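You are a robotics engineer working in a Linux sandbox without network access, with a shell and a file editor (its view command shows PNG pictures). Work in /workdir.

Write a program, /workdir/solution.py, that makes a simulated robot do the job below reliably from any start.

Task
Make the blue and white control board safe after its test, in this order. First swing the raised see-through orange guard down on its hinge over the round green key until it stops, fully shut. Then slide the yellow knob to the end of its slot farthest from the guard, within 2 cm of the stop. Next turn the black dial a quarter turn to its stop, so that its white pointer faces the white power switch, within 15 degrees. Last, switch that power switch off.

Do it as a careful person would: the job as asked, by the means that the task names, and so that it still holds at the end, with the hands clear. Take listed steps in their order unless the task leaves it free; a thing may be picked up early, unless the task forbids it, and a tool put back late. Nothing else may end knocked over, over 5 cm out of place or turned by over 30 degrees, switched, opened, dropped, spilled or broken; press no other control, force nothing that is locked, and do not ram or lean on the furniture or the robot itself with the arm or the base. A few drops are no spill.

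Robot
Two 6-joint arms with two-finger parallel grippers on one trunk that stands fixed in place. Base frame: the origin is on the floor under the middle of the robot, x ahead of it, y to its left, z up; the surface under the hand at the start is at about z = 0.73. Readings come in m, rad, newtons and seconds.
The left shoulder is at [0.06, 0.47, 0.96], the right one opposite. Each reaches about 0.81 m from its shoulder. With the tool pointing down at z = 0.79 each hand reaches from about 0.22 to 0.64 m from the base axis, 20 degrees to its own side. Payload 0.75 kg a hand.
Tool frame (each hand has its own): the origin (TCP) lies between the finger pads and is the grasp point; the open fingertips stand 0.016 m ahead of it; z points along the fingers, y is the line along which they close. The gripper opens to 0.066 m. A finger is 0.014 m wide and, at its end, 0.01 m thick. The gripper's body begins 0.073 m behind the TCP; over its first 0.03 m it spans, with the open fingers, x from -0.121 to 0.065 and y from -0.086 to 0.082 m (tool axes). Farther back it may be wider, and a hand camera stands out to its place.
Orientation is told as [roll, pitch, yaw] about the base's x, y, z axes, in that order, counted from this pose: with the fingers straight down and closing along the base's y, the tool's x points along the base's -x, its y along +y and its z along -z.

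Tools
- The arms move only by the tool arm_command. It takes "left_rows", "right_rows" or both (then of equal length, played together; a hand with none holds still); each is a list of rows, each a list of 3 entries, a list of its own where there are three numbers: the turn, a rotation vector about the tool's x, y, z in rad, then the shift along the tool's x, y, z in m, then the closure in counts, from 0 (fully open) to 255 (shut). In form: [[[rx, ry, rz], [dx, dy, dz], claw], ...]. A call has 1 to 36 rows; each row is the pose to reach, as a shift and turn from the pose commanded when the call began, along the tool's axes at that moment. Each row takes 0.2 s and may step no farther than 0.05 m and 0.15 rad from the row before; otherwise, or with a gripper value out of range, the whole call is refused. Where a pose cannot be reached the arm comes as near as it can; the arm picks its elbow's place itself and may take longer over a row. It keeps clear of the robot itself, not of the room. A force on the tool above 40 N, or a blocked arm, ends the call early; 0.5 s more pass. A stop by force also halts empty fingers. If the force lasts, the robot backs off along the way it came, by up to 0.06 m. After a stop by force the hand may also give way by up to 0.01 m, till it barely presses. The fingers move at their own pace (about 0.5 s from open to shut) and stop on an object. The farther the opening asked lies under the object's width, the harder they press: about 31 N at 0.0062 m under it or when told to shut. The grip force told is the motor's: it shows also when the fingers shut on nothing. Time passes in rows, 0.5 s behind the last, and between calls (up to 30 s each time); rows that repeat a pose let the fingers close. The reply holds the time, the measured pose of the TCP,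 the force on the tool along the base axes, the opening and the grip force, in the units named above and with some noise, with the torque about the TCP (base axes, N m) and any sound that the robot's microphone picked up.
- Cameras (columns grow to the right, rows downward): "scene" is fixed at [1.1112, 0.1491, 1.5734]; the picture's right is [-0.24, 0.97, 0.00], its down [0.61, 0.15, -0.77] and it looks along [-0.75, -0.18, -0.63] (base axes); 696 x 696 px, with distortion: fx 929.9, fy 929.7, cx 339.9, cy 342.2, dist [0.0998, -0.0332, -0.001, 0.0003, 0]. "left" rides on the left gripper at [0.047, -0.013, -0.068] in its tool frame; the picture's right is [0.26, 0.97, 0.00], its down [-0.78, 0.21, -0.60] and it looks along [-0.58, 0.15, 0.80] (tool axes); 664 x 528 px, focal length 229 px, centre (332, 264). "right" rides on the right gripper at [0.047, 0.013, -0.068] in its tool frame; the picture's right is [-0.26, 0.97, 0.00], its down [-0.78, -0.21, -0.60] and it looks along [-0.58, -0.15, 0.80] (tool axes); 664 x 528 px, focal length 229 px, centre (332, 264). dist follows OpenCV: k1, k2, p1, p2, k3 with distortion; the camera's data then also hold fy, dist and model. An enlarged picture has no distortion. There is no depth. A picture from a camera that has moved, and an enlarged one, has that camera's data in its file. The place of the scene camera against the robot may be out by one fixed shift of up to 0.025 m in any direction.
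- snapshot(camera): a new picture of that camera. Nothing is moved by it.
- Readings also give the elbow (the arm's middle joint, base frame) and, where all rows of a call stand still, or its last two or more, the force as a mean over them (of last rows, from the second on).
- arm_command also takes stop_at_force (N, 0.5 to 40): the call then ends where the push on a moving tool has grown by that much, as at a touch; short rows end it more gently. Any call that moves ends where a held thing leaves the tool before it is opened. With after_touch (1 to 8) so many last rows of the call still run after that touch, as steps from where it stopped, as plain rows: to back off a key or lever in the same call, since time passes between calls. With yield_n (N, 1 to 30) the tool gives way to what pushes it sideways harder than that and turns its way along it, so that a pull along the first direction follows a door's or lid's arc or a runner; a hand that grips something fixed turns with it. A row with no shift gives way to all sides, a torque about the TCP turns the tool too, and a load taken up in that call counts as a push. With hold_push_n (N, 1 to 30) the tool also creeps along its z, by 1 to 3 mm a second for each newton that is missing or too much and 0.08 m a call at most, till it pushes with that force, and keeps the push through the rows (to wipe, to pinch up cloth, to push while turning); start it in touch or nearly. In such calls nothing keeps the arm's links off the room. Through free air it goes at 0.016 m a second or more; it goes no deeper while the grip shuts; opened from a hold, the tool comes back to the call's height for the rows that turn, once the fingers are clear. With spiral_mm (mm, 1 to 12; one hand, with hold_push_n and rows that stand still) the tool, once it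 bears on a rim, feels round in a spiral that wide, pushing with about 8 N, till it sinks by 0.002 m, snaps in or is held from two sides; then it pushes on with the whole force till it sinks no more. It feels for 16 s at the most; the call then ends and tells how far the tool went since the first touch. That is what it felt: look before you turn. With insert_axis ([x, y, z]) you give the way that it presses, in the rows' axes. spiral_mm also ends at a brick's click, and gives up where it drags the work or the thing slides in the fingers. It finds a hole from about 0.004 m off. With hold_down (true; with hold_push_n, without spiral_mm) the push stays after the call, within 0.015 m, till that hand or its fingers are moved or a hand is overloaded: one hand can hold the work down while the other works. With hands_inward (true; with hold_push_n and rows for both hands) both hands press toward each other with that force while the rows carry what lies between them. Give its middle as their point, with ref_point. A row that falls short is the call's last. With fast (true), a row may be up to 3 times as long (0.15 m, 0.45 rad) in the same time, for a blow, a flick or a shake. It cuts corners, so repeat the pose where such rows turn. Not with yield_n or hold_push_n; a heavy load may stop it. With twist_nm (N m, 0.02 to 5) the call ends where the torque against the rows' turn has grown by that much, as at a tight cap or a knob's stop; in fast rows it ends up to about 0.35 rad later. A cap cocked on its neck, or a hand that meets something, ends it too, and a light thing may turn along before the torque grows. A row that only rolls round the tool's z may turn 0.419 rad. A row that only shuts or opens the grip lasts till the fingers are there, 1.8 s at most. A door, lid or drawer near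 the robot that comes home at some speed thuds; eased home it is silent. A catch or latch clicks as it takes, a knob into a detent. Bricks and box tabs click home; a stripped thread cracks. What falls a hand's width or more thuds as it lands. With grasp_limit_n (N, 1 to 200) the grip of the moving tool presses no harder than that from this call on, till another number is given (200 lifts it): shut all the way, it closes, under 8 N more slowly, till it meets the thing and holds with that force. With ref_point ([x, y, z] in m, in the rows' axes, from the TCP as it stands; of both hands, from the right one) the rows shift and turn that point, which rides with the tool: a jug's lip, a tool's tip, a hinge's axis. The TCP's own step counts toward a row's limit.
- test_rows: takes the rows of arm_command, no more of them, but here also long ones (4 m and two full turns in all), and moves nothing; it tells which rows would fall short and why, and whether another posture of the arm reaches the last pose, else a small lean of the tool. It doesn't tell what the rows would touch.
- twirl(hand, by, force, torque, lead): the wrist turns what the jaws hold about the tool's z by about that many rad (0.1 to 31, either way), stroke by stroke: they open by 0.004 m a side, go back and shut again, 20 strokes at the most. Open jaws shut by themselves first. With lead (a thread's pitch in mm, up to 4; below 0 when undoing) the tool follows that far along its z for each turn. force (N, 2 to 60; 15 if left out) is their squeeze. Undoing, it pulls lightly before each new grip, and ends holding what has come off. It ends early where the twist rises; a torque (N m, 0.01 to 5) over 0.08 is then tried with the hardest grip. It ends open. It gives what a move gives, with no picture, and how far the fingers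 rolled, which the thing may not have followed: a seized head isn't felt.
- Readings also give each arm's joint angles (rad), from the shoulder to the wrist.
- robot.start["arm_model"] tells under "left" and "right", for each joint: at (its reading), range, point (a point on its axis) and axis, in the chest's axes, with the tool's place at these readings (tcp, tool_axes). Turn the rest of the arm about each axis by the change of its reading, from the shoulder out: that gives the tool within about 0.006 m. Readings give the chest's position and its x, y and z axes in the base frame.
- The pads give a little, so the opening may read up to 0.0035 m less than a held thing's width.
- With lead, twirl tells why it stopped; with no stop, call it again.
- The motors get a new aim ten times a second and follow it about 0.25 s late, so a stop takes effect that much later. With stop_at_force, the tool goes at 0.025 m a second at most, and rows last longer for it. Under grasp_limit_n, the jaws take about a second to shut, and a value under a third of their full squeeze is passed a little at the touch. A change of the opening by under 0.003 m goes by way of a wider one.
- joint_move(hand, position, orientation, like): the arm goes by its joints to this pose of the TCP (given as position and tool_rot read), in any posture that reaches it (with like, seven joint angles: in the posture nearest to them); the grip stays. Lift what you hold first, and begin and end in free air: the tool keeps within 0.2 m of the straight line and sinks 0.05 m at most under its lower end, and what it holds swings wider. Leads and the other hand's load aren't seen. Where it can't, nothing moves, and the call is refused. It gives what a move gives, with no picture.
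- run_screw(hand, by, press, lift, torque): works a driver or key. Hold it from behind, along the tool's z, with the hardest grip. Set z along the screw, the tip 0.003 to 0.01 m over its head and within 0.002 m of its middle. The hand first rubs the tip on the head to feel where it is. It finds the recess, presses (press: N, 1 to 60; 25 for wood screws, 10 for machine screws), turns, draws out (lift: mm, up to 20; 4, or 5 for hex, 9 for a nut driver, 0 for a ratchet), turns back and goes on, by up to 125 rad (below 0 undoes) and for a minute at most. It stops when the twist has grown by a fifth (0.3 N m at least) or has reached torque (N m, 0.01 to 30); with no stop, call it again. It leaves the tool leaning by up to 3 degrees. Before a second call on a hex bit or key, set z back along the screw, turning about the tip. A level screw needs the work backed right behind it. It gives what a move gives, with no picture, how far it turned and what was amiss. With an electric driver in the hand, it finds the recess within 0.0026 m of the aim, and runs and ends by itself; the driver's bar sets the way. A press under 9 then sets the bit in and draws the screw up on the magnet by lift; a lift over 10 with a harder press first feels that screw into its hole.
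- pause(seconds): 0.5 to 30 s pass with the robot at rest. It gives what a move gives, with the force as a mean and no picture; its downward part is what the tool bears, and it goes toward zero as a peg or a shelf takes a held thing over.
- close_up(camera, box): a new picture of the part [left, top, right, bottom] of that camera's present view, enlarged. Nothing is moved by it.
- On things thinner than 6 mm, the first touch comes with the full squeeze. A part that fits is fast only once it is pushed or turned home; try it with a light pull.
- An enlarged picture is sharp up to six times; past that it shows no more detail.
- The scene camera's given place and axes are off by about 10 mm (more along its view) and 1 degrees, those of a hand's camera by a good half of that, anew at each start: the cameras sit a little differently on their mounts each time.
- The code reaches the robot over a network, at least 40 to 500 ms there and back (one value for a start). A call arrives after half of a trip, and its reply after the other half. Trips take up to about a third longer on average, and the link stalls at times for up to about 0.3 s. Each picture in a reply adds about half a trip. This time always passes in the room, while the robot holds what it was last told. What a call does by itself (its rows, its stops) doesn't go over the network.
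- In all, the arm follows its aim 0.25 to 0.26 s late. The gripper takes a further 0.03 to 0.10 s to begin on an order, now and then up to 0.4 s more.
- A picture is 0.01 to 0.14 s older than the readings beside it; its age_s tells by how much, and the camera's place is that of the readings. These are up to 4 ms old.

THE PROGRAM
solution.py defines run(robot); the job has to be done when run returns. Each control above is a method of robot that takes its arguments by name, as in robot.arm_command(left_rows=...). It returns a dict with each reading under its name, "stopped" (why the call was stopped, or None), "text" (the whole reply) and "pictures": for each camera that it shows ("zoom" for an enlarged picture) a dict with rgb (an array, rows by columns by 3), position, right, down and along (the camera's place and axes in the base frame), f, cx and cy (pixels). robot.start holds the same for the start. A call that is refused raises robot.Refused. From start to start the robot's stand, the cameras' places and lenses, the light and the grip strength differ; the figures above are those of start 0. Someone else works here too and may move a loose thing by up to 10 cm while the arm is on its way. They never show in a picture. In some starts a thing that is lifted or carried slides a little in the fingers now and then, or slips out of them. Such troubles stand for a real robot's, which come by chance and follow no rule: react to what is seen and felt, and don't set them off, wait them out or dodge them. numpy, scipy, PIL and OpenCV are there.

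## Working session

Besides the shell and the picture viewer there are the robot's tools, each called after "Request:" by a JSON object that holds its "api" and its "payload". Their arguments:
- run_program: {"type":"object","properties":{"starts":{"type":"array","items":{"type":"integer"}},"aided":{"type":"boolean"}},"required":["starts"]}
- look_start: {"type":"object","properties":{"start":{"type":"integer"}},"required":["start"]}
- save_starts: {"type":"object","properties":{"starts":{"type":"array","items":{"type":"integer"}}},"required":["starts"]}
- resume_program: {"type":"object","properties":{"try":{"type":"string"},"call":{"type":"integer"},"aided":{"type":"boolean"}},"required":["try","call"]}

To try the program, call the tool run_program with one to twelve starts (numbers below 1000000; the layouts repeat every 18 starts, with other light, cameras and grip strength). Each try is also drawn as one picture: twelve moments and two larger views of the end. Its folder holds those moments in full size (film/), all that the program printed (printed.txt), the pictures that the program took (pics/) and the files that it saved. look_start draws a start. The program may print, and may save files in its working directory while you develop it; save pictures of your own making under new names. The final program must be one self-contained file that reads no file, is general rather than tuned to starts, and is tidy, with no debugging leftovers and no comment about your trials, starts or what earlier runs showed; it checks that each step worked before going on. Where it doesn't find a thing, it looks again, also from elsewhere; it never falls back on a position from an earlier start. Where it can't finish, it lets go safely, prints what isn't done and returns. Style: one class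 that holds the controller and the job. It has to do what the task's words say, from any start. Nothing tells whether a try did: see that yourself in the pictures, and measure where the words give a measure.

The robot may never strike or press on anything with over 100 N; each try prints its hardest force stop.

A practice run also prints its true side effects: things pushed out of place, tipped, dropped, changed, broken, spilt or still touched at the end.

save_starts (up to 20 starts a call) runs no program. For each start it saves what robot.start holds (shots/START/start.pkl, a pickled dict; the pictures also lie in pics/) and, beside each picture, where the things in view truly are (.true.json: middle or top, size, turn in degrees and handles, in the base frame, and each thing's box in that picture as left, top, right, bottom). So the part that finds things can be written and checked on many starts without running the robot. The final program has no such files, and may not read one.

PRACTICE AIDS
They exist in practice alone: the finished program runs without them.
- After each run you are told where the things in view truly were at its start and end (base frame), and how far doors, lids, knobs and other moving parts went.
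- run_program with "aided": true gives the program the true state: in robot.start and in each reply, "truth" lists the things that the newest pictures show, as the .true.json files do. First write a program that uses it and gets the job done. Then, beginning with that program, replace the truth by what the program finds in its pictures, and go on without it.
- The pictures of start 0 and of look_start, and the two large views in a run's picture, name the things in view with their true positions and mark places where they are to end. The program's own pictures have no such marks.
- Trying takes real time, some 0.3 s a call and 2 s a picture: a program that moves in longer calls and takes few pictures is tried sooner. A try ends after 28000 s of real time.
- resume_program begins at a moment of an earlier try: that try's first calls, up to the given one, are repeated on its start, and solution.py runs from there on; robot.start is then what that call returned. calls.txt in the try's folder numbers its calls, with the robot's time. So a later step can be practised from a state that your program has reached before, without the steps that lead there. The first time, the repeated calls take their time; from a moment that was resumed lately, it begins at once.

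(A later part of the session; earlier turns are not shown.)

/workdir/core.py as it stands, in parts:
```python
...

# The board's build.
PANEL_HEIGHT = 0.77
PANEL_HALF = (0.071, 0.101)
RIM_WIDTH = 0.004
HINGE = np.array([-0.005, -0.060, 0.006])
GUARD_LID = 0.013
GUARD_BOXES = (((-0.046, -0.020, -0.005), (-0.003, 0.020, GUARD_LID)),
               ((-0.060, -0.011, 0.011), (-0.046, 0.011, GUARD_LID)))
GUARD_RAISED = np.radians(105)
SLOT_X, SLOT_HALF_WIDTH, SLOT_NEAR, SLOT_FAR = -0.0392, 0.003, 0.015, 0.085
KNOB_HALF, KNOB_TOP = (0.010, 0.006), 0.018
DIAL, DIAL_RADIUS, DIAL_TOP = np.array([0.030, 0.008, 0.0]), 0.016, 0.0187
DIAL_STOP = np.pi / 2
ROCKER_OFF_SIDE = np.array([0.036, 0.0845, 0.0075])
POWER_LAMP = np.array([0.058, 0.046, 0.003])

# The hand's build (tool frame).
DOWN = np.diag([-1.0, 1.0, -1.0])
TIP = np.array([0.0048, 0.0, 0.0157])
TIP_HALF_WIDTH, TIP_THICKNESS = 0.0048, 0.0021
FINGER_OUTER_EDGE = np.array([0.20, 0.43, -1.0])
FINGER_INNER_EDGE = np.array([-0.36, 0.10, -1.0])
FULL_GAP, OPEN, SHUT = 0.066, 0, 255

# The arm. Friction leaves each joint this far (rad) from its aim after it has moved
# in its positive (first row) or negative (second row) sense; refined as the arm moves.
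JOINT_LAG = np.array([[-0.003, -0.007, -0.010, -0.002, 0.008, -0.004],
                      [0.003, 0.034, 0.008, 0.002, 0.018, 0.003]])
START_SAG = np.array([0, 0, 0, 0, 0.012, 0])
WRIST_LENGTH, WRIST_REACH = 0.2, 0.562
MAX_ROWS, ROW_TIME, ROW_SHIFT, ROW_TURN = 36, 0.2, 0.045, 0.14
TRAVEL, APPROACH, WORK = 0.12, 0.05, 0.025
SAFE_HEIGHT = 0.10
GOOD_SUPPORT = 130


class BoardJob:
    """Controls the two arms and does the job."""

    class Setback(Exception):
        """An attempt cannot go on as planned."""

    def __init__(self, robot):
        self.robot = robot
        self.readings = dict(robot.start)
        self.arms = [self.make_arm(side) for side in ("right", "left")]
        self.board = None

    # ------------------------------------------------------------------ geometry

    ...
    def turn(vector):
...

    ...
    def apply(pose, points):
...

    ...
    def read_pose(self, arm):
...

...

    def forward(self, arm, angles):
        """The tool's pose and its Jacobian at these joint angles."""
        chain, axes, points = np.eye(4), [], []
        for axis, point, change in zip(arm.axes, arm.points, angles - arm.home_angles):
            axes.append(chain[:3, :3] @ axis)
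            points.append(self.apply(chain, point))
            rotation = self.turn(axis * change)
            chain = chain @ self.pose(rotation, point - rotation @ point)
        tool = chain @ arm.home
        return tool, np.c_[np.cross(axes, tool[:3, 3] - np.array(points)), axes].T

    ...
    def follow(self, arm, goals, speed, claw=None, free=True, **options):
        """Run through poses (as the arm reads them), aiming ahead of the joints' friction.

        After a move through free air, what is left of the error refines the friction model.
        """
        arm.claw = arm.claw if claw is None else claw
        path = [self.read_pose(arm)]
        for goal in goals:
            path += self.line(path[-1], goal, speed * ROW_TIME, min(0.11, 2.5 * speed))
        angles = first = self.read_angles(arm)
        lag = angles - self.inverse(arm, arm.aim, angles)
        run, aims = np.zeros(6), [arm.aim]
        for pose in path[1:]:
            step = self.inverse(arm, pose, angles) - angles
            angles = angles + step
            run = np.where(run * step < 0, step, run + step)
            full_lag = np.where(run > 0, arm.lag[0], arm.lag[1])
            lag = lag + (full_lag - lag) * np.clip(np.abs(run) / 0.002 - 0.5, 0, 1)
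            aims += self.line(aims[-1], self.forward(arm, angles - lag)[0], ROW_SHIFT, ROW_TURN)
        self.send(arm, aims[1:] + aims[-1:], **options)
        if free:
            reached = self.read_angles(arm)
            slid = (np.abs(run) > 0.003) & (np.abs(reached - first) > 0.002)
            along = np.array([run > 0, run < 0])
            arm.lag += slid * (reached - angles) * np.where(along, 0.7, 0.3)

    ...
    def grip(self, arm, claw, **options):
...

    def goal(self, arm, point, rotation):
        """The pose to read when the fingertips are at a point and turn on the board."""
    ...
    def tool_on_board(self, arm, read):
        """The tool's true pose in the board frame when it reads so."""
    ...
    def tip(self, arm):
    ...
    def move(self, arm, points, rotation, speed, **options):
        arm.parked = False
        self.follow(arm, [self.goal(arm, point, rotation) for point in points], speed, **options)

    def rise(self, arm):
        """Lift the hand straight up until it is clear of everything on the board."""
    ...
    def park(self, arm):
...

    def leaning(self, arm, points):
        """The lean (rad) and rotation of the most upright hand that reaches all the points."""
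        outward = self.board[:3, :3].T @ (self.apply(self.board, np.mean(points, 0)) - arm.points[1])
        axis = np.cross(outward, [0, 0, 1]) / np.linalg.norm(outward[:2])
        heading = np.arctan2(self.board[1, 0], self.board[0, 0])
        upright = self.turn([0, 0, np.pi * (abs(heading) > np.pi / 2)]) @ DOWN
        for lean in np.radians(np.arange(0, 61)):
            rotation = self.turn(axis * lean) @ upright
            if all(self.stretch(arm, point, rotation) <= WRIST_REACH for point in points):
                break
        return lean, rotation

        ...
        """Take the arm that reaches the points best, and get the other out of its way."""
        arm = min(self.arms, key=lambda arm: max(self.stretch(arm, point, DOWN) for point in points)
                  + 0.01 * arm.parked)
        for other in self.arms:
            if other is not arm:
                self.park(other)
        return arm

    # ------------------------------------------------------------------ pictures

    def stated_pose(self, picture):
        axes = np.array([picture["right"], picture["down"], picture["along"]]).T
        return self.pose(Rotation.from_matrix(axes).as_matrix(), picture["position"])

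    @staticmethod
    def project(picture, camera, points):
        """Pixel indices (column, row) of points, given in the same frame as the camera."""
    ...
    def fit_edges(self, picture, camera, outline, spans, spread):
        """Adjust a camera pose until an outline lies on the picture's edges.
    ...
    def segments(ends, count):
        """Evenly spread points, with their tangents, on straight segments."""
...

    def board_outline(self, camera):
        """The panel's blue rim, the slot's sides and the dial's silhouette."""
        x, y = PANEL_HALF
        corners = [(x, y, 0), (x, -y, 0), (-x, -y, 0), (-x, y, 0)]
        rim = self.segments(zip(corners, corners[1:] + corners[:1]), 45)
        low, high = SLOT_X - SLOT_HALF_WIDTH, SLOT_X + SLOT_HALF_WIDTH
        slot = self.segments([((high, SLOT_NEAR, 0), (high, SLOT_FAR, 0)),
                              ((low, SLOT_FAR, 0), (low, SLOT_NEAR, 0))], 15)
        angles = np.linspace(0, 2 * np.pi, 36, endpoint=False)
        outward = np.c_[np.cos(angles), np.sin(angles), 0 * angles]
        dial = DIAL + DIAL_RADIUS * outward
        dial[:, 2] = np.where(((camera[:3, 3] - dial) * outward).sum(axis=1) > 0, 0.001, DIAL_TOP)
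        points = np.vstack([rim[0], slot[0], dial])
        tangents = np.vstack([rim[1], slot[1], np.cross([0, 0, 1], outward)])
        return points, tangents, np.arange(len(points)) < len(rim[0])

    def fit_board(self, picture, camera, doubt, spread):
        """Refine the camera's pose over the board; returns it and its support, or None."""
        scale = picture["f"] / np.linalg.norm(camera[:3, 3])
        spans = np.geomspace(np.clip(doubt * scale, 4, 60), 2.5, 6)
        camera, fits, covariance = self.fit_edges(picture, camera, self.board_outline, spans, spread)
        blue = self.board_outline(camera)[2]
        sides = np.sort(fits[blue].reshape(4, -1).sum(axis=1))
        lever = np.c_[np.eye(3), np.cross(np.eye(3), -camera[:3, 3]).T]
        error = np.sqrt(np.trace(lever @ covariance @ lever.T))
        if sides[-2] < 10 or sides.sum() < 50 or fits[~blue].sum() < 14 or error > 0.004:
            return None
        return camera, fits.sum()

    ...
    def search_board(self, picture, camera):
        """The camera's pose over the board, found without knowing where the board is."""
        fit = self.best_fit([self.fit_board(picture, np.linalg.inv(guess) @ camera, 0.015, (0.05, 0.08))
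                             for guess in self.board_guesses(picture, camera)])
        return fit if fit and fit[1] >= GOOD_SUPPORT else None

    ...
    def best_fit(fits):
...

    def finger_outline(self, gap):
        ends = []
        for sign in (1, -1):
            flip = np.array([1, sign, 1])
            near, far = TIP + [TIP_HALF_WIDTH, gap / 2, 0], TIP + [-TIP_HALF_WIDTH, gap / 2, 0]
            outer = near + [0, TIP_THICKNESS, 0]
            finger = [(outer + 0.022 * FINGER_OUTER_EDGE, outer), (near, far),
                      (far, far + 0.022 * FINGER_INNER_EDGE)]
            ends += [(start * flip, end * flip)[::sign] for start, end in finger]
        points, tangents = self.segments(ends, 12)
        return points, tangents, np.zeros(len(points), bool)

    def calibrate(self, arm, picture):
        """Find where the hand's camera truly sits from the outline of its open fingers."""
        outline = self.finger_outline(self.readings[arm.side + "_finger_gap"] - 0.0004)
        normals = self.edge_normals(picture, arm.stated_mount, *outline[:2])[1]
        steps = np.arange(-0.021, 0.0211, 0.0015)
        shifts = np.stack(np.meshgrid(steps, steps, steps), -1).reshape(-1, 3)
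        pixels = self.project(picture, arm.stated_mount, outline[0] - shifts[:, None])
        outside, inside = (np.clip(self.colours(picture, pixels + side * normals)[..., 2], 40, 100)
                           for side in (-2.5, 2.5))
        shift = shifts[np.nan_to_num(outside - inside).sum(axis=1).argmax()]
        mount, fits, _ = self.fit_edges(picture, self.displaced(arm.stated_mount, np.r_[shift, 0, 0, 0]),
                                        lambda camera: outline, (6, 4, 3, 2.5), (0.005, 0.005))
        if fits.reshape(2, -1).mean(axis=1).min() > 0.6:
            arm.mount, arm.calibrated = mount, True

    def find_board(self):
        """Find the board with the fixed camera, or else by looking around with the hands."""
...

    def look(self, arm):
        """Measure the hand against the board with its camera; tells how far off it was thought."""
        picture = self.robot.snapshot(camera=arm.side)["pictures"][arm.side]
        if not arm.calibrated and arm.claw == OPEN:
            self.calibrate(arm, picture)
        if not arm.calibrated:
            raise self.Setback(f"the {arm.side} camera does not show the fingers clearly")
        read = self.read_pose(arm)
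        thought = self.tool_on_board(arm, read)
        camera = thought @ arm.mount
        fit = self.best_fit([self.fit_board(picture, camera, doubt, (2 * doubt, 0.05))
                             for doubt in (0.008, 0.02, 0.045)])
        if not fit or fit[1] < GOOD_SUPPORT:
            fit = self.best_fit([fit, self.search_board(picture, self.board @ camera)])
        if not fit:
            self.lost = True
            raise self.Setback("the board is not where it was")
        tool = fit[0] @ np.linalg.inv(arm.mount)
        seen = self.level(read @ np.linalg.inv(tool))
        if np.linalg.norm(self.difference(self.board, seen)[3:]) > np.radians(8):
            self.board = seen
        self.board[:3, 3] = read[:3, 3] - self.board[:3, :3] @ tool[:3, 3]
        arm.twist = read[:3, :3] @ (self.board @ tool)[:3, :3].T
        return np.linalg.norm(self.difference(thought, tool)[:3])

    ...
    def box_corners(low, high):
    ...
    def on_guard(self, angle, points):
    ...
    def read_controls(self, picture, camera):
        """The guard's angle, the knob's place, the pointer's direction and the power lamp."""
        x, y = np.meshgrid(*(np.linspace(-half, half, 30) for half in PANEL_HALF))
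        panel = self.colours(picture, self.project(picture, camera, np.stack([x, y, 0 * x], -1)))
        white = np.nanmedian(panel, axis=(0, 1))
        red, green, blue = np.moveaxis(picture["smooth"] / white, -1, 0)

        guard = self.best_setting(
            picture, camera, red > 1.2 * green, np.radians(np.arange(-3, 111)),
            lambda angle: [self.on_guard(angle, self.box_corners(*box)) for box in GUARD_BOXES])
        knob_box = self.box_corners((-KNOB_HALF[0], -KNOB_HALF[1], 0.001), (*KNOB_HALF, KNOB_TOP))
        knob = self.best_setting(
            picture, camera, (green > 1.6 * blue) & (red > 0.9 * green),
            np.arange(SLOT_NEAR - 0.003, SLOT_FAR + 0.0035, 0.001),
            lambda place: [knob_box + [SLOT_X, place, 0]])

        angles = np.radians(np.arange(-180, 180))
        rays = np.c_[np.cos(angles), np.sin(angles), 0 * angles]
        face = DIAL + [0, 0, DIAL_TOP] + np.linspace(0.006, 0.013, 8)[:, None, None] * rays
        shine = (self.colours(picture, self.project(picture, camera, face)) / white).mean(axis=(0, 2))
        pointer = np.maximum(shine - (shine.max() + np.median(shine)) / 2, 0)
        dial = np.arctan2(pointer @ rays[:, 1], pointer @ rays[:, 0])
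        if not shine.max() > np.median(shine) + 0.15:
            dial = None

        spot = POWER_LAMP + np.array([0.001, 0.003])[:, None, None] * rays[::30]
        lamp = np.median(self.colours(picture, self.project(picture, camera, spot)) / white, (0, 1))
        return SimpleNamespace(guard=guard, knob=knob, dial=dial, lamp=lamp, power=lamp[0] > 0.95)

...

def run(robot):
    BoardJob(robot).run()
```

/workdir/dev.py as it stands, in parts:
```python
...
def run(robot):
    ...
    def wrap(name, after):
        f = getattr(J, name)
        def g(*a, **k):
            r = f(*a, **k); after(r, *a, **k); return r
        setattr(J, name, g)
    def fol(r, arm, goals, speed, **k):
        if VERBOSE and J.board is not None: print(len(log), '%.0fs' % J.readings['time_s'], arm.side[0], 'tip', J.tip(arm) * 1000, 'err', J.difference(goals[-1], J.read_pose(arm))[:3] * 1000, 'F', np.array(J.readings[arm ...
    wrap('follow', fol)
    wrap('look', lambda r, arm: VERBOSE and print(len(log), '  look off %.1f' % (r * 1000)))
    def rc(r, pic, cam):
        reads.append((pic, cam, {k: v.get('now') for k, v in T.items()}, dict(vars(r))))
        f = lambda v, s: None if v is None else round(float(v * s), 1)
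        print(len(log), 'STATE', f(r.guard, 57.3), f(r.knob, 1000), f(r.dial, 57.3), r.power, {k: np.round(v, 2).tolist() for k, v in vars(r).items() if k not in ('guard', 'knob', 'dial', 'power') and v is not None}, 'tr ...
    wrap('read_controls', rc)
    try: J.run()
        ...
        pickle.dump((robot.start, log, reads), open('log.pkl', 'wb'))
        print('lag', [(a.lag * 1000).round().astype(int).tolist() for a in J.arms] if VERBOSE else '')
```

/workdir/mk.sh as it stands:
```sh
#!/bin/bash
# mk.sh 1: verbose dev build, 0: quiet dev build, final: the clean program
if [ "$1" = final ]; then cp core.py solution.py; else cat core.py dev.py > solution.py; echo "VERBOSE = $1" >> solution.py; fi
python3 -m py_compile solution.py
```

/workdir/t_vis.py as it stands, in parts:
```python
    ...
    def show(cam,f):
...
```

View /workdir/m.png

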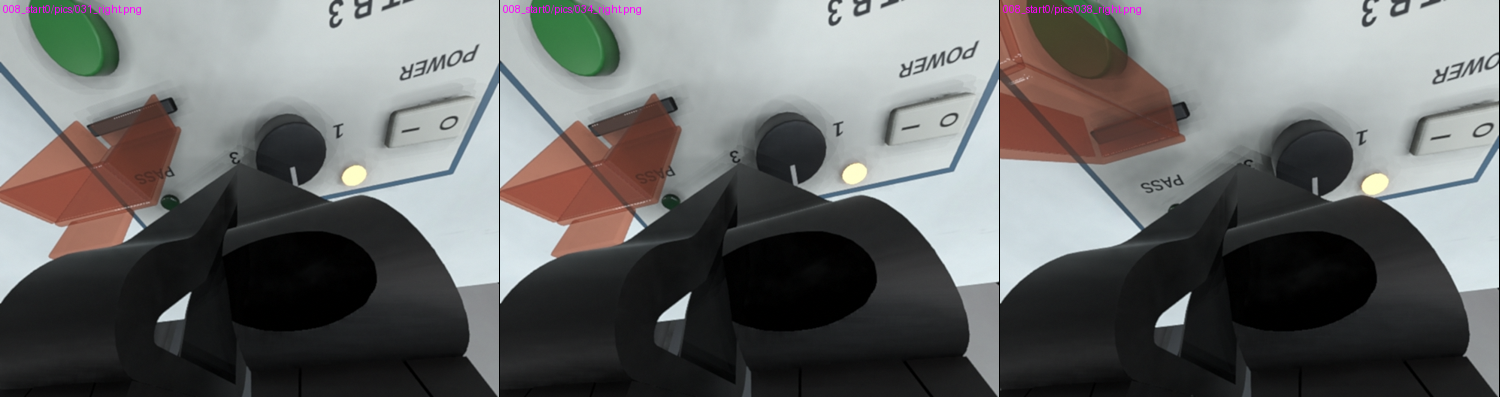

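Request:
{"api": "run_program", "payload": {"starts": [1], "aided": true}}

```text
start 1: the program ran to its end; ended at 78 s after 76 calls; force stops 0; side effects: none; picture: runs/009_start1/film.png
truly, at the start (base frame, m): test key guard middle [0.369, -0.081, 0.8], turned to 105.0 degrees (shut 0.0, open 105.0); trial board slider middle [0.32, -0.006, 0.779], slid to 0.07 (shut 0.0, open 0.07); trial board dial middle [0.389, -0.013, 0.78], turned to 90.0 degrees (shut 0.0, open 180.0); trial board power switch middle [0.395, 0.054, 0.774], turned to 9.0 degrees (shut -9.0, open 9.0); test key middle [0.328, -0.081, 0.775], slid to -0.0 (shut 0.0, open 0.003); trial board middle [0.359, -0.021, 0.753], turned -90.0 degrees
truly, at the end (base frame, m): test key guard middle [0.336, -0.075, 0.784], turned to -0.0 degrees (shut 0.0, open 105.0); trial board slider middle [0.328, 0.0, 0.779], slid to 0.07 (shut 0.0, open 0.07); trial board dial middle [0.398, -0.007, 0.78], turned to 89.9 degrees (shut 0.0, open 180.0); trial board power switch middle [0.403, 0.06, 0.774], turned to 9.0 degrees (shut -9.0, open 9.0); test key middle [0.337, -0.075, 0.775], slid to -0.0 (shut 0.0, open 0.003); trial board middle [0.368, -0.015, 0.753], turned -90.0 degrees
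truly, parts that move: test key guard turns from 0 (shut) to 105 (open) degrees: 105 at the start, -0 to 105 on the way, -0 at the end; trial board slider slides from 0 (shut) to 70 (open) mm: 70 at the start, 70 to 70 on the way, 70 at the end; trial board dial turns from 0 (shut) to 180 (open) degrees: 90 at the start, 78 to 94.2 on the way, 89.9 at the end; trial board power switch turns from -9 (shut) to 9 (open) degrees: 9 at the start, 9 to 9 on the way, 9 at the end; test key slides from 0 (shut) to 3 (open) mm: -0 at the start, -0 to -0 on the way, -0 at the end
115 [ 32.4 -60.3  45.4] [(105.0, [0.369, -0.081, 0.8])] []
110 [ 29.1 -60.1  48.3] [(105.0, [0.369, -0.081, 0.8])] []
105 [ 25.8 -60.4  50.9] [(103.4, [0.369, -0.081, 0.8])] []
100 [ 21.9 -60.4  52.8] [(99.6, [0.367, -0.081, 0.801])] []
95 [ 17.3 -61.5  54.6] [(95.2, [0.365, -0.081, 0.802])] []
90 [ 12.8 -60.4  56.3] [(90.6, [0.363, -0.081, 0.803])] []
85 [  8.8 -60.7  56.9] [(85.9, [0.361, -0.081, 0.803])] []
80 [  2.4 -60.4  58.5] [(78.9, [0.357, -0.081, 0.804])] []
70 [ -4.3 -60.   56.3] [(70.7, [0.353, -0.081, 0.804])] []
60 [-12.  -60.1  53.1] [(60.1, [0.348, -0.081, 0.804])] []
50 [-18.5 -59.6  49.6] [(50.0, [0.343, -0.081, 0.802])] []
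40 [-26.4 -60.5  41.9] [(35.2, [0.337, -0.081, 0.798])] []
30 [-30.3 -60.8  37. ] [(25.9, [0.333, -0.081, 0.795])] []
[(-0.0, [0.327, -0.081, 0.784])]
panel 1 read [-4.9  7.9  2. ] seen [-5.2 10.   1.3] [ 4.2  6.2 10.1]
panel -4 read [-5.2 10.1  1.1] seen [-5.2 10.1  1.2] [13.2 20.8 -0.2]
dial x 8 BLIND read [ 3.5  8.4 13.8] seen [ 3.5  8.4 13.8] [-17.6 -21.2   0.3]
dial x 12 read [ 6.  10.  13.4] seen [ 2.6  3.6 14.9] [-19.8 -21.4   1.3]
dial x 8 read [3.8 9.3 4.8] seen [ 3.9 22.  -0.1] [-16.9 -20.8   2.6]
dial x 12 BLIND read [ 6.  10.1  2.1] seen [ 6.  10.1  2.1] [14.3 24.3 -5.7]
dial y -14 read [ 30.2 -14.2  15.3] seen [ 28.6 -18.2  19. ] [-12.9 -15.8   1.2]
dial y -10 read [ 33.4 -14.1  18.2] seen [ 32.7 -16.   17.9] [-17.4 -24.1   4.2]
dial y -14 read [ 29.3 -15.9   9.7] seen [ 29.2 -15.8   9.6] [-17.3 -23.4   2. ]
dial y -10 read [ 31.5 -12.9   9.8] seen [ 30.1 -16.2   9.9] [-17.5 -24.6   2.8]
dial y -14 read [ 30.  -16.    4.9] seen [ 29.7 -16.1   4.6] [-16.5 -23.8   3. ]
dial y -10 read [ 31.7 -14.1   4.7] seen [ 30.9 -16.3   4.7] [-18.1 -25.    3.4]
```

```bash
cd /workdir; python3 - <<'E'
s=open('core.py').read()
def rep(a,b,n=1):
    global s
    assert s.count(a)>=1,a
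    s=s.replace(a,b)
def between(a,b,new):
    global s
    i=s.index(a); j=s.index(b,i); s=s[:i]+new+s[j:]
between("# The board's build.","class BoardJob",'''# The board's build.
PANEL_HEIGHT = 0.77
PANEL_HALF, RIM_WIDTH = (0.071, 0.101), 0.004
HINGE, GUARD_LID = np.array([-0.005, -0.060, 0.006]), 0.014
GUARD_BOXES = (((-0.046, -0.020, -0.005), (-0.003, 0.020, GUARD_LID)),
               ((-0.060, -0.011, 0.012), (-0.046, 0.011, GUARD_LID)))
SLOT_X, SLOT_HALF_WIDTH, SLOT_NEAR, SLOT_FAR = -0.0392, 0.003, 0.015, 0.085
KNOB_HALF, KNOB_TOP = (0.010, 0.006), 0.018
DIAL, DIAL_RADIUS, DIAL_TOP = np.array([0.030, 0.008, 0.0]), 0.016, 0.0187
DIAL_STOP = np.pi / 2
ROCKER_OFF_END = np.array([0.036, 0.089, 0.008])
POWER_LAMP = np.array([0.058, 0.046, 0.003])

# The hand's build, in the tool frame: where the fingers touch, and the outline they show.
DOWN = np.diag([-1.0, 1.0, -1.0])
TIP, PAD_HALF_WIDTH, PAD_THICKNESS = np.array([0.0013, 0.0, 0.017]), 0.007, 0.008
FINGER_CORNERS = np.array([[0.0096, 0.0019, 0.0157], [0.0096, -0.0002, 0.0157], [0, -0.0002, 0.0157]])
FINGER_OUTER_EDGE, FINGER_INNER_EDGE = np.array([0.20, 0.43, -1.0]), np.array([-0.36, 0.10, -1.0])
OPEN, SHUT = 0, 255

# The arm. Friction leaves each joint this far (rad) from its aim after it has moved
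# in its positive (first row) or negative (second row) sense; refined as the arm moves.
JOINT_LAG = np.array([[-0.003, -0.007, -0.010, -0.002, 0.008, -0.004],
                      [0.003, 0.034, 0.008, 0.002, 0.018, 0.003]])
RESTING_SAG = np.array([0, 0, 0, 0, 0.012, 0])
WRIST_LENGTH, WRIST_REACH, MAX_LEAN = 0.2, 0.562, np.radians(38)
MAX_ROWS, ROW_TIME, ROW_SHIFT, ROW_TURN = 36, 0.2, 0.045, 0.14
TRAVEL, APPROACH, WORK = 0.12, 0.05, 0.025

# The job.
SAFE_HEIGHT = 0.10
VIEWPOINTS = ((-0.015, 0.010, 0.15), (-0.005, 0.035, 0.16), (-0.020, -0.020, 0.17))
GOOD_SUPPORT = 130
GUARD_TOLERANCE, KNOB_TOLERANCE, DIAL_TOLERANCE = np.radians(3.5), 0.006, np.radians(7)
MAX_ATTEMPTS, MAX_SETBACKS = 4, 10


''')
rep("START_SAG","RESTING_SAG")
rep('''        """An attempt cannot go on as planned."""
''','''        """An attempt cannot go on as planned."""

    class BoardLost(Setback):
        """The board is not where it was thought to be."""
''')
rep('''        self.board = None

    # ---''','''        self.arm = None
        self.board = None
        self.viewpoint = 0

    # ---''')
rep("        arm.parked = False\n        self.follow(arm, [self.goal","        self.follow(arm, [self.goal")
rep("        arm.claw = arm.claw if claw is None else claw\n","        arm.claw, arm.parked = arm.claw if claw is None else claw, False\n")
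rep("                arm.parked = False\n                place","                place")
between("    def leaning(","    # ------------------------------------------------------------------ pictures",'''    def leans(self, arm, point):
        """Rotations that tip a hand over a board point ever farther toward its shoulder."""
        outward = self.outward(arm, point)
        axis = np.array([np.sin(outward), -np.cos(outward), 0])
        return [self.turn(axis * lean) for lean in np.linspace(0, MAX_LEAN, 39)]

    def outward(self, arm, point):
        """The direction from the shoulder to a board point, as an angle on the board."""
        way = point - self.apply(np.linalg.inv(self.board), arm.points[1])
        return np.arctan2(way[1], way[0])

    def upright(self):
        """The hand straight down and square to the board, the way round that suits the wrist."""
        return self.turn([0, 0, np.pi * (self.board[0, 0] < 0)]) @ DOWN

    def rotation_for(self, arm, points):
        """The most upright hand that reaches all these board points with ease."""
        for lean in self.leans(arm, np.mean(points, axis=0)):
            rotation = lean @ self.upright()
            if all(self.stretch(arm, point, rotation) <= WRIST_REACH for point in points):
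                break
        return rotation

    def choose_arm(self, points):
        """Take the arm that reaches the points best, and get the other out of its way."""
        def effort(arm):
            stretch = max(self.stretch(arm, point, DOWN) for point in points)
            return max(stretch, WRIST_REACH) + 0.01 * (arm is not self.arm)

        self.arm = min(self.arms, key=effort)
        for other in self.arms:
            if other is not self.arm:
                self.park(other)
        return self.arm

''')
between("    def board_outline(","        blue = self.board_outline(camera)[2]",'''    def rim_outline(self, _camera):
        """The edge between the white panel and its blue rim."""
        x, y = PANEL_HALF
        corners = [(x, y, 0), (x, -y, 0), (-x, -y, 0), (-x, y, 0)]
        points, tangents = self.segments(zip(corners, corners[1:] + corners[:1]), 45)
        return points, tangents, np.ones(len(points), bool)

    def board_outline(self, camera):
        """The rim, the slot's sides and the dial's silhouette."""
        rim = self.rim_outline(camera)
        low, high = SLOT_X - SLOT_HALF_WIDTH, SLOT_X + SLOT_HALF_WIDTH
        slot = self.segments([((high, SLOT_NEAR, 0), (high, SLOT_FAR, 0)),
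                              ((low, SLOT_FAR, 0), (low, SLOT_NEAR, 0))], 15)
        angles = np.linspace(0, 2 * np.pi, 36, endpoint=False)
        outward = np.c_[np.cos(angles), np.sin(angles), 0 * angles]
        dial = DIAL + DIAL_RADIUS * outward
        dial[:, 2] = np.where(((camera[:3, 3] - dial) * outward).sum(axis=1) > 0, 0.001, DIAL_TOP)
        points = np.vstack([rim[0], slot[0], dial])
        tangents = np.vstack([rim[1], slot[1], np.cross([0, 0, 1], outward)])
        return points, tangents, np.arange(len(points)) < len(rim[0])

    def fit_board(self, picture, camera, doubt):
        """Refine the camera's pose over the board, thought to be right within doubt (m).

        Returns the pose and the number of outline points that support it, or None.
        """
        scale = picture["f"] / np.linalg.norm(camera[:3, 3])
        spans = np.geomspace(np.clip(doubt * scale, 4, 60), 4, 4)
        spread = (1.5 * doubt, min(4 * doubt, 0.08))
        camera = self.fit_edges(picture, camera, self.rim_outline, spans, spread)[0]
        camera, fits, covariance = self.fit_edges(picture, camera, self.board_outline, (6, 4, 2.5), spread)
''')
rep("@ camera, 0.015, (0.05, 0.08))","@ camera, 0.018)")
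between("    def finger_outline(","    def calibrate(",'''    def finger_outline(self, gap):
        """The edges of both fingers next to their tips."""
        outer, near, far = FINGER_CORNERS + [0, gap / 2, 0]
        finger = [(outer + 0.022 * FINGER_OUTER_EDGE, outer), (near, far),
                  (far, far + 0.022 * FINGER_INNER_EDGE)]
        mirrored = [(end * [1, -1, 1], start * [1, -1, 1]) for start, end in finger]
        points, tangents = self.segments(finger + mirrored, 12)
        return points, tangents, np.zeros(len(points), bool)

''')
rep('"_finger_gap"] - 0.0004)','"_finger_gap"])')
between("    def look(","        tool = fit[0] @ np.linalg.inv(arm.mount)",'''    def look(self, arm, close=False):
        """Measure the hand against the board with its camera; tells how far off it was thought.

        From close by too little of the board shows to search for it, so it is only confirmed.
        """
        picture = self.robot.snapshot(camera=arm.side)["pictures"][arm.side]
        if not arm.calibrated:
            self.calibrate(arm, picture)
        read = self.read_pose(arm)
        thought = self.tool_on_board(arm, read)
        camera = thought @ arm.mount
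        doubts = (0.004,) if close else (0.008, 0.02, 0.045)
        fit = self.best_fit([self.fit_board(picture, camera, doubt) for doubt in doubts])
        if not close and (not fit or fit[1] < GOOD_SUPPORT):
            fit = self.best_fit([fit, self.search_board(picture, self.board @ camera)])
        if not fit:
            raise self.BoardLost("the board is not where it was")
''')
rep('''        if fits.reshape(2, -1).mean(axis=1).min() > 0.6:
            arm.mount, arm.calibrated = mount, True
''','''        if fits.reshape(2, -1).mean(axis=1).min() < 0.6:
            raise self.Setback(f"the {arm.side} camera does not show the fingers clearly")
        arm.mount, arm.calibrated = mount, True
''')
between("        return SimpleNamespace(guard=guard","def run(robot):",'''        amber = lamp[0] > 0.2 and lamp[0] > 1.5 * lamp[2]
        power = True if lamp[1] > 0.8 else False if amber else None
        return SimpleNamespace(guard=guard, knob=knob, dial=dial, power=power, lamp=lamp)

    def survey(self):
        """Look at the whole board from above and read its controls."""
        arm = self.arm or self.choose_arm([HINGE])
        viewpoint = VIEWPOINTS[self.viewpoint % len(VIEWPOINTS)]
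        self.rise(arm)
        for _ in range(3):
            for lean in self.leans(arm, np.zeros(3)):
                point, rotation = lean @ self.upright() @ DOWN @ viewpoint, lean @ self.upright()
                if self.stretch(arm, point, rotation) <= WRIST_REACH:
                    break
            self.move(arm, [point], rotation, TRAVEL, claw=OPEN)
            if self.look(arm) < 0.015:
                break
        camera = self.tool_on_board(arm, self.read_pose(arm)) @ arm.mount
        wide = self.robot.start["pictures"][arm.side]
        half = np.array(PANEL_HALF) + 2 * RIM_WIDTH
        pixels = self.project(wide, camera, self.box_corners((*-half, 0), (*half, 0.02)))
        size = wide["rgb"].shape[1::-1]
        box = np.clip([pixels.min(axis=0), pixels.max(axis=0)], 0, size).astype(int).ravel()
        picture = self.robot.close_up(camera=arm.side, box=box.tolist())["pictures"]["zoom"]
        fit = self.fit_board(picture, camera, 0.004)
        if not fit:
            raise self.BoardLost("the board does not show in the enlarged picture")
        return self.read_controls(picture, fit[0])

    # ------------------------------------------------------------------ the job

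    def approach(self, arm, point, rotation, claw):
        """Bring the fingertips down to a point, checking against the board on the way."""
        above = point + rotation[:, 2] * (SAFE_HEIGHT - point[2]) / rotation[2, 2]
        self.rise(arm)
        for _ in range(3):
            self.move(arm, [above], rotation, TRAVEL, claw=OPEN)
            if self.look(arm) < 0.012 and np.linalg.norm(self.tip(arm) - above) < 0.008:
                break
        else:
            raise self.Setback("the hand does not settle above the board")
        self.move(arm, [point], rotation, APPROACH, claw=claw)
        if self.look(arm, close=True) > 0.006:
            raise self.Setback("the board has moved")
        for _ in range(4):
            if np.linalg.norm(self.tip(arm) - point) < 0.002:
                break
            self.move(arm, [point], rotation, WORK)
        if np.linalg.norm(self.tip(arm) - point) > 0.005:
            raise self.Setback("the hand does not come to rest where it should")

    def shut_guard(self, state, attempt):
        """Push the lid round its hinge with the shut fingertips, and ease it home."""
        def touch(angle, clearance=0.0):
            radius = np.interp(angle, (0.3, 1.4), (0.042, 0.050))
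            return self.on_guard(angle, [-radius, 0, GUARD_LID + clearance]) + [PAD_HALF_WIDTH, 0, 0]

        angles = np.r_[np.arange(state.guard, 0.3, -0.09), np.arange(0.3, -0.09 - 0.04 * attempt, -0.025)]
        arc = [touch(angle) for angle in angles if angle < state.guard + 0.1]
        start = touch(max(state.guard, 0.2), 0.016)
        arm = self.choose_arm([start] + arc)
        rotation = self.rotation_for(arm, [start] + arc)
        overhang = 0.016 * max(rotation[0, 2], 0)
        self.approach(arm, start + [overhang, 0, 0], rotation, SHUT)
        self.move(arm, arc, rotation, WORK, free=False)

    def slide_knob(self, state, attempt):
        """Push the knob along its slot with the side of the shut fingers."""
        height, behind = 0.008, KNOB_HALF[1] + PAD_THICKNESS
        start = np.array([SLOT_X, state.knob - behind - 0.009, height])
        end = np.array([SLOT_X, SLOT_FAR - behind + 0.002 + 0.003 * attempt, height])
        arm = self.choose_arm([start, end])
        rotation = self.rotation_for(arm, [start, end])
        overhang = np.array([0, (KNOB_TOP - height) * min(rotation[1, 2], 0), 0])
        self.approach(arm, start + overhang + [0, 0, 0.026], rotation, SHUT)
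        self.move(arm, [start + overhang], rotation, WORK)
        self.move(arm, [end + overhang], rotation, WORK, free=False)
        self.move(arm, [self.tip(arm) + [0, -0.008, 0.004]], rotation, WORK, free=False)

    def turn_dial(self, state, attempt):
        """Pinch the dial and turn it about its own axis to the stop."""
        point = DIAL + [0, 0, 0.008]
        sweep = DIAL_STOP - state.dial + np.radians(2 + 2 * attempt)
        arm = self.choose_arm([point])
        headings = self.outward(arm, point) + sweep * np.linspace(-0.5, 0.5, 2 + int(abs(sweep) / 0.07))
        for lean in np.linspace(0, MAX_LEAN, 39):
            turns = [self.turn([0, 0, heading]) @ self.turn([0, -lean, 0]) @ DOWN
                     for heading in headings]
            if self.stretch(arm, point, turns[0]) <= WRIST_REACH:
                break
        self.approach(arm, point - 0.028 * turns[0][:, 2], turns[0], OPEN)
        self.move(arm, [point], turns[0], WORK)
        self.grip(arm, SHUT, grasp_limit_n=15 + 6 * attempt)
        if abs(self.gap(arm) - 2 * DIAL_RADIUS) > 0.006:
            raise self.Setback("the fingers do not hold the dial")
        self.follow(arm, [self.goal(arm, point, turn) for turn in turns], APPROACH, free=False)
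        self.grip(arm, OPEN)

    def switch_off(self, _state, attempt):
        """Press the rocker's raised end, marked O, with the shut fingertips."""
        arm = self.choose_arm([ROCKER_OFF_END])
        rotation = self.rotation_for(arm, [ROCKER_OFF_END])
        self.approach(arm, ROCKER_OFF_END + [0, 0, 0.024], rotation, SHUT)
        pressed = ROCKER_OFF_END - [0, 0, 0.008 + 0.004 * attempt]
        self.move(arm, [pressed], rotation, WORK, free=False)

    def let_go(self):
        """Release whatever a hand holds and lift it clear."""
        for arm in self.arms:
            try:
                if arm.claw == SHUT and self.gap(arm) > 0.005:
                    self.grip(arm, OPEN)
                self.rise(arm)
            except (self.Setback, self.robot.Refused) as trouble:
                print(f"Could not lift the {arm.side} hand: {trouble}")

    def work(self, steps):
        """Do the first step that the board shows undone, until none is; returns those left."""
        left, setbacks = steps, 0
        while setbacks < MAX_SETBACKS:
            try:
                if self.board is None:
                    self.find_board()
                state = self.survey()
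                left = [step for step in steps if getattr(state, step.control) is None
                        or not step.done(getattr(state, step.control))]
                if not left or left[0].attempts >= MAX_ATTEMPTS:
                    break
                step = left[0]
                if getattr(state, step.control) is None:
                    raise self.Setback(f"the {step.control} cannot be read from here")
                self.viewpoint += step.attempts > 0
                step.act(state, step.attempts)
                step.attempts += 1
            except (self.Setback, self.robot.Refused) as trouble:
                print(f"Starting over from a new look: {trouble}")
                setbacks += 1
                self.viewpoint += 1
                self.let_go()
                if isinstance(trouble, self.BoardLost):
                    self.board = None
        return left

    def run(self):
        steps = [SimpleNamespace(name=name, control=control, done=done, act=act, attempts=0)
                 for name, control, done, act in (
            ("shut the guard", "guard", lambda angle: angle < GUARD_TOLERANCE, self.shut_guard),
            ("slide the knob", "knob", lambda place: place > SLOT_FAR - KNOB_TOLERANCE, self.slide_knob),
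            ("turn the dial", "dial", lambda angle: abs(angle - DIAL_STOP) < DIAL_TOLERANCE, self.turn_dial),
            ("switch the power off", "power", lambda lit: not lit, self.switch_off))]
        left = self.work(steps)
        for arm in self.arms:
            try:
                self.park(arm)
            except (self.Setback, self.robot.Refused) as trouble:
                print(f"Could not park the {arm.side} hand: {trouble}")
        if left:
            print("Not done: " + ", ".join(step.name for step in left))
        else:
            print("Done: guard shut, knob at its far stop, dial at its stop, power off.")


''')
rep('''    def forward(self''','''    def gap(self, arm):
        return self.readings[arm.side + "_finger_gap"]

    def forward(self''')
rep('self.finger_outline(self.readings[arm.side + "_finger_gap"])','self.finger_outline(self.gap(arm))')
open('core.py','w').write(s)
d=open('dev.py').read()
d=d.replace("wrap('look', lambda r, arm: VERBOSE and print(len(log), '  look off %.1f' % (r * 1000)))","""fits = []; offs = []
    wrap('best_fit', lambda r, *a: fits.append(r and int(r[1])))
    def lk(r, arm, close=False):
        offs.append('%s%.1f/%s' % ('c' if close else '', r * 1000, fits[-1]))
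        if VERBOSE: print(len(log), '  look off', offs[-1])
    wrap('look', lk)""").replace("np.round(v, 2).tolist()","np.round(np.float64(v), 2).tolist()")
d=d.replace("        print('lag',","        print('looks', *offs, 'maxF %.0f' % max(np.linalg.norm(r[h + '_force']) for n, k, r in log if n == 'arm_command' for h in ('left', 'right')))\n        if VERBOSE: print('lag',")
open('dev.py','w').write(d)
E
./mk.sh 1
```

```text
(no output)
```

Request:
{"api": "run_program", "payload": {"starts": [0], "aided": true}}

```text
start 0: the program ran to its end; ended at 94 s after 59 calls; force stops 0; side effects: none; picture: runs/010_start0/film.png
truly, at the start (base frame, m): test key guard middle [0.469, -0.131, 0.8], turned to 105.0 degrees (shut 0.0, open 105.0); trial board slider middle [0.42, -0.056, 0.779], slid to 0.07 (shut 0.0, open 0.07); trial board dial middle [0.489, -0.063, 0.78], turned to 90.0 degrees (shut 0.0, open 180.0); trial board power switch middle [0.495, 0.004, 0.774], turned to 9.0 degrees (shut -9.0, open 9.0); trial board middle [0.459, -0.071, 0.753], turned -90.0 degrees; test key middle [0.428, -0.131, 0.775], slid to -0.0 (shut 0.0, open 0.003)
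truly, at the end (base frame, m): test key guard middle [0.428, -0.13, 0.784], turned to -0.0 degrees (shut 0.0, open 105.0); trial board slider middle [0.421, 0.015, 0.779], slid to 0.0 (shut 0.0, open 0.07); trial board dial middle [0.49, -0.062, 0.78], turned to 0.0 degrees (shut 0.0, open 180.0); trial board power switch middle [0.496, 0.005, 0.774], turned to -9.0 degrees (shut -9.0, open 9.0); test key middle [0.429, -0.13, 0.775], slid to -0.0 (shut 0.0, open 0.003); trial board middle [0.46, -0.07, 0.753], turned -90.0 degrees
truly, parts that move: test key guard turns from 0 (shut) to 105 (open) degrees: 105 at the start, -0 to 105 on the way, -0 at the end; trial board slider slides from 0 (shut) to 70 (open) mm: 70 at the start, -0 to 70 on the way, 0 at the end; trial board dial turns from 0 (shut) to 180 (open) degrees: 90 at the start, -0 to 90 on the way, 0 at the end; trial board power switch turns from -9 (shut) to 9 (open) degrees: 9 at the start, -9 to 9 on the way, -9 at the end; test key slides from 0 (shut) to 3 (open) mm: -0 at the start, -0 to -0 on the way, -0 at the end
4] F [ -9.1 -11.1  -1.7] el 1.37 gap 0.0
29 40s r tip [-41.4  -9.5   5.9] err [-2.1 -1.4 -2. ] F [3.1 4.2 4.9] el 1.39 gap 0.0
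30 44s r tip [-37.8  70.1   6.1] err [ 1.3 -2.8 -1.9] F [-17.3 -25.1   3.4] el 0.93 gap 0.0
31 46s r tip [-39.5  61.2   5.3] err [-1.5 -0.8 -4.7] F [17.5 25.3 -6.1] el 0.99 gap 0.0
32 48s r tip [-37.4  60.8  95.9] err [ 2.1 -0.4 -4.1] F [-2.  -2.9 -9.2] el 0.87 gap 0.0
33 49s r tip [-24.8  -1.4 149.7] err [ 0.9 -0.1  0.8] F [17.9 20.5  1.2] el 1.00 gap 66.0
34   look off 3.4/237
35 STATE 0.0 85.0 -0.2 True {'lamp': [1.62, 1.52, 1.0]} true [-0.0, 0.0, 90.0, 9.0]
36 52s r tip [ 4.4  7.8 98.9] err [-0.9 -0.7 -1.1] F [3.1 3.7 6.5] el 1.03 gap 66.0
37   look off 2.6/182
38 54s r tip [22.3  7.7 33.1] err [-0.4 -0.5 -2. ] F [-16.2 -17.9   2.4] el 1.04 gap 66.0
39   look off c1.4/106
40 55s r tip [23.8  9.3 34. ] err [ 1.1  1.1 -1. ] F [ 6.3  7.5 -2.1] el 1.03 gap 66.0
41 58s r tip [29.2  8.4  6.8] err [-0.8  0.4 -1.2] F [-16.  -17.9   4.2] el 1.02 gap 66.0
   TEXT 43 ['heard: click']
43 66s r tip [29.8  5.9  4.2] err [-0.2 -2.  -3.8] F [-20.5 -15.   -0.3] el 1.01 gap 31.5
45 69s r tip [33.1  5.4 96.8] err [ 2.3 -0.5 -3.3] F [-2.6 -2.6 -8.8] el 0.89 gap 65.5
46 73s r tip [-24.3  -0.4 147.6] err [ 1.4  1.  -1.3] F [-1.8 -2.  -7.9] el 1.02 gap 65.5
47   look off 3.9/237
48 STATE 1.0 85.0 88.5 True {'lamp': [1.58, 1.52, 1.0]} true [-0.0, 0.0, -0.0, 9.0]
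49 77s r tip [-173.3 -237.2  244.1] err [2.5 0.3 9. ] F [11.4  9.8  4.3] el 1.97 gap 65.5
50 80s l tip [ 22.  102.  102.5] err [ 0.7 -1.6  2.5] F [-17.7  19.   -2.2] el 1.02 gap 65.7
51   look off 7.8/135
52 84s l tip [34.8 88.9 31.8] err [-1.1 -0.  -0.2] F [-16.5  18.    2.4] el 0.92 gap 0.3
53   look off c1.2/91
   TEXT 54 ['heard: click']
54 86s l tip [36.8 88.5  7.4] err [ 0.6 -0.5  7.4] F [ 0.8  0.4 13.1] el 0.94 gap 0.3
55 88s l tip [36.8 88.4 96.3] err [ 0.1 -0.1 -3.7] F [-0.7  0.2 -8.8] el 0.83 gap 0.3
56 90s l tip [-45.3  47.5 133.2] err [-1.4 -0.7 -3.1] F [ 16.6 -24.3   1. ] el 1.01 gap 65.9
57   look off 2.9/230
58 STATE 0.0 85.0 86.9 False {'lamp': [0.59, 0.4, 0.14]} true [-0.0, 0.0, 0.0, -9.0]
59 94s l tip [-184.9  369.4  246.1] err [ 0.8 -0.1 10.6] F [ 9.6 -8.7  1.9] el 1.97 gap 65.9
Done: guard shut, knob at its far stop, dial at its stop, power off.
looks 35.6/217 0.8/237 1.1/136 c0.7/96 0.4/237 1.2/199 c5.0/138 3.4/237 2.6/182 c1.4/106 3.9/237 7.8/135 c1.2/91 2.9/230 maxF 31
lag [[[-3, -3, -2, 0, 11, -3], [3, 39, 8, 4, 12, 4]], [[0, -6, -6, -1, 12, -2], [4, 35, 4, 5, 12, 4]]]
```

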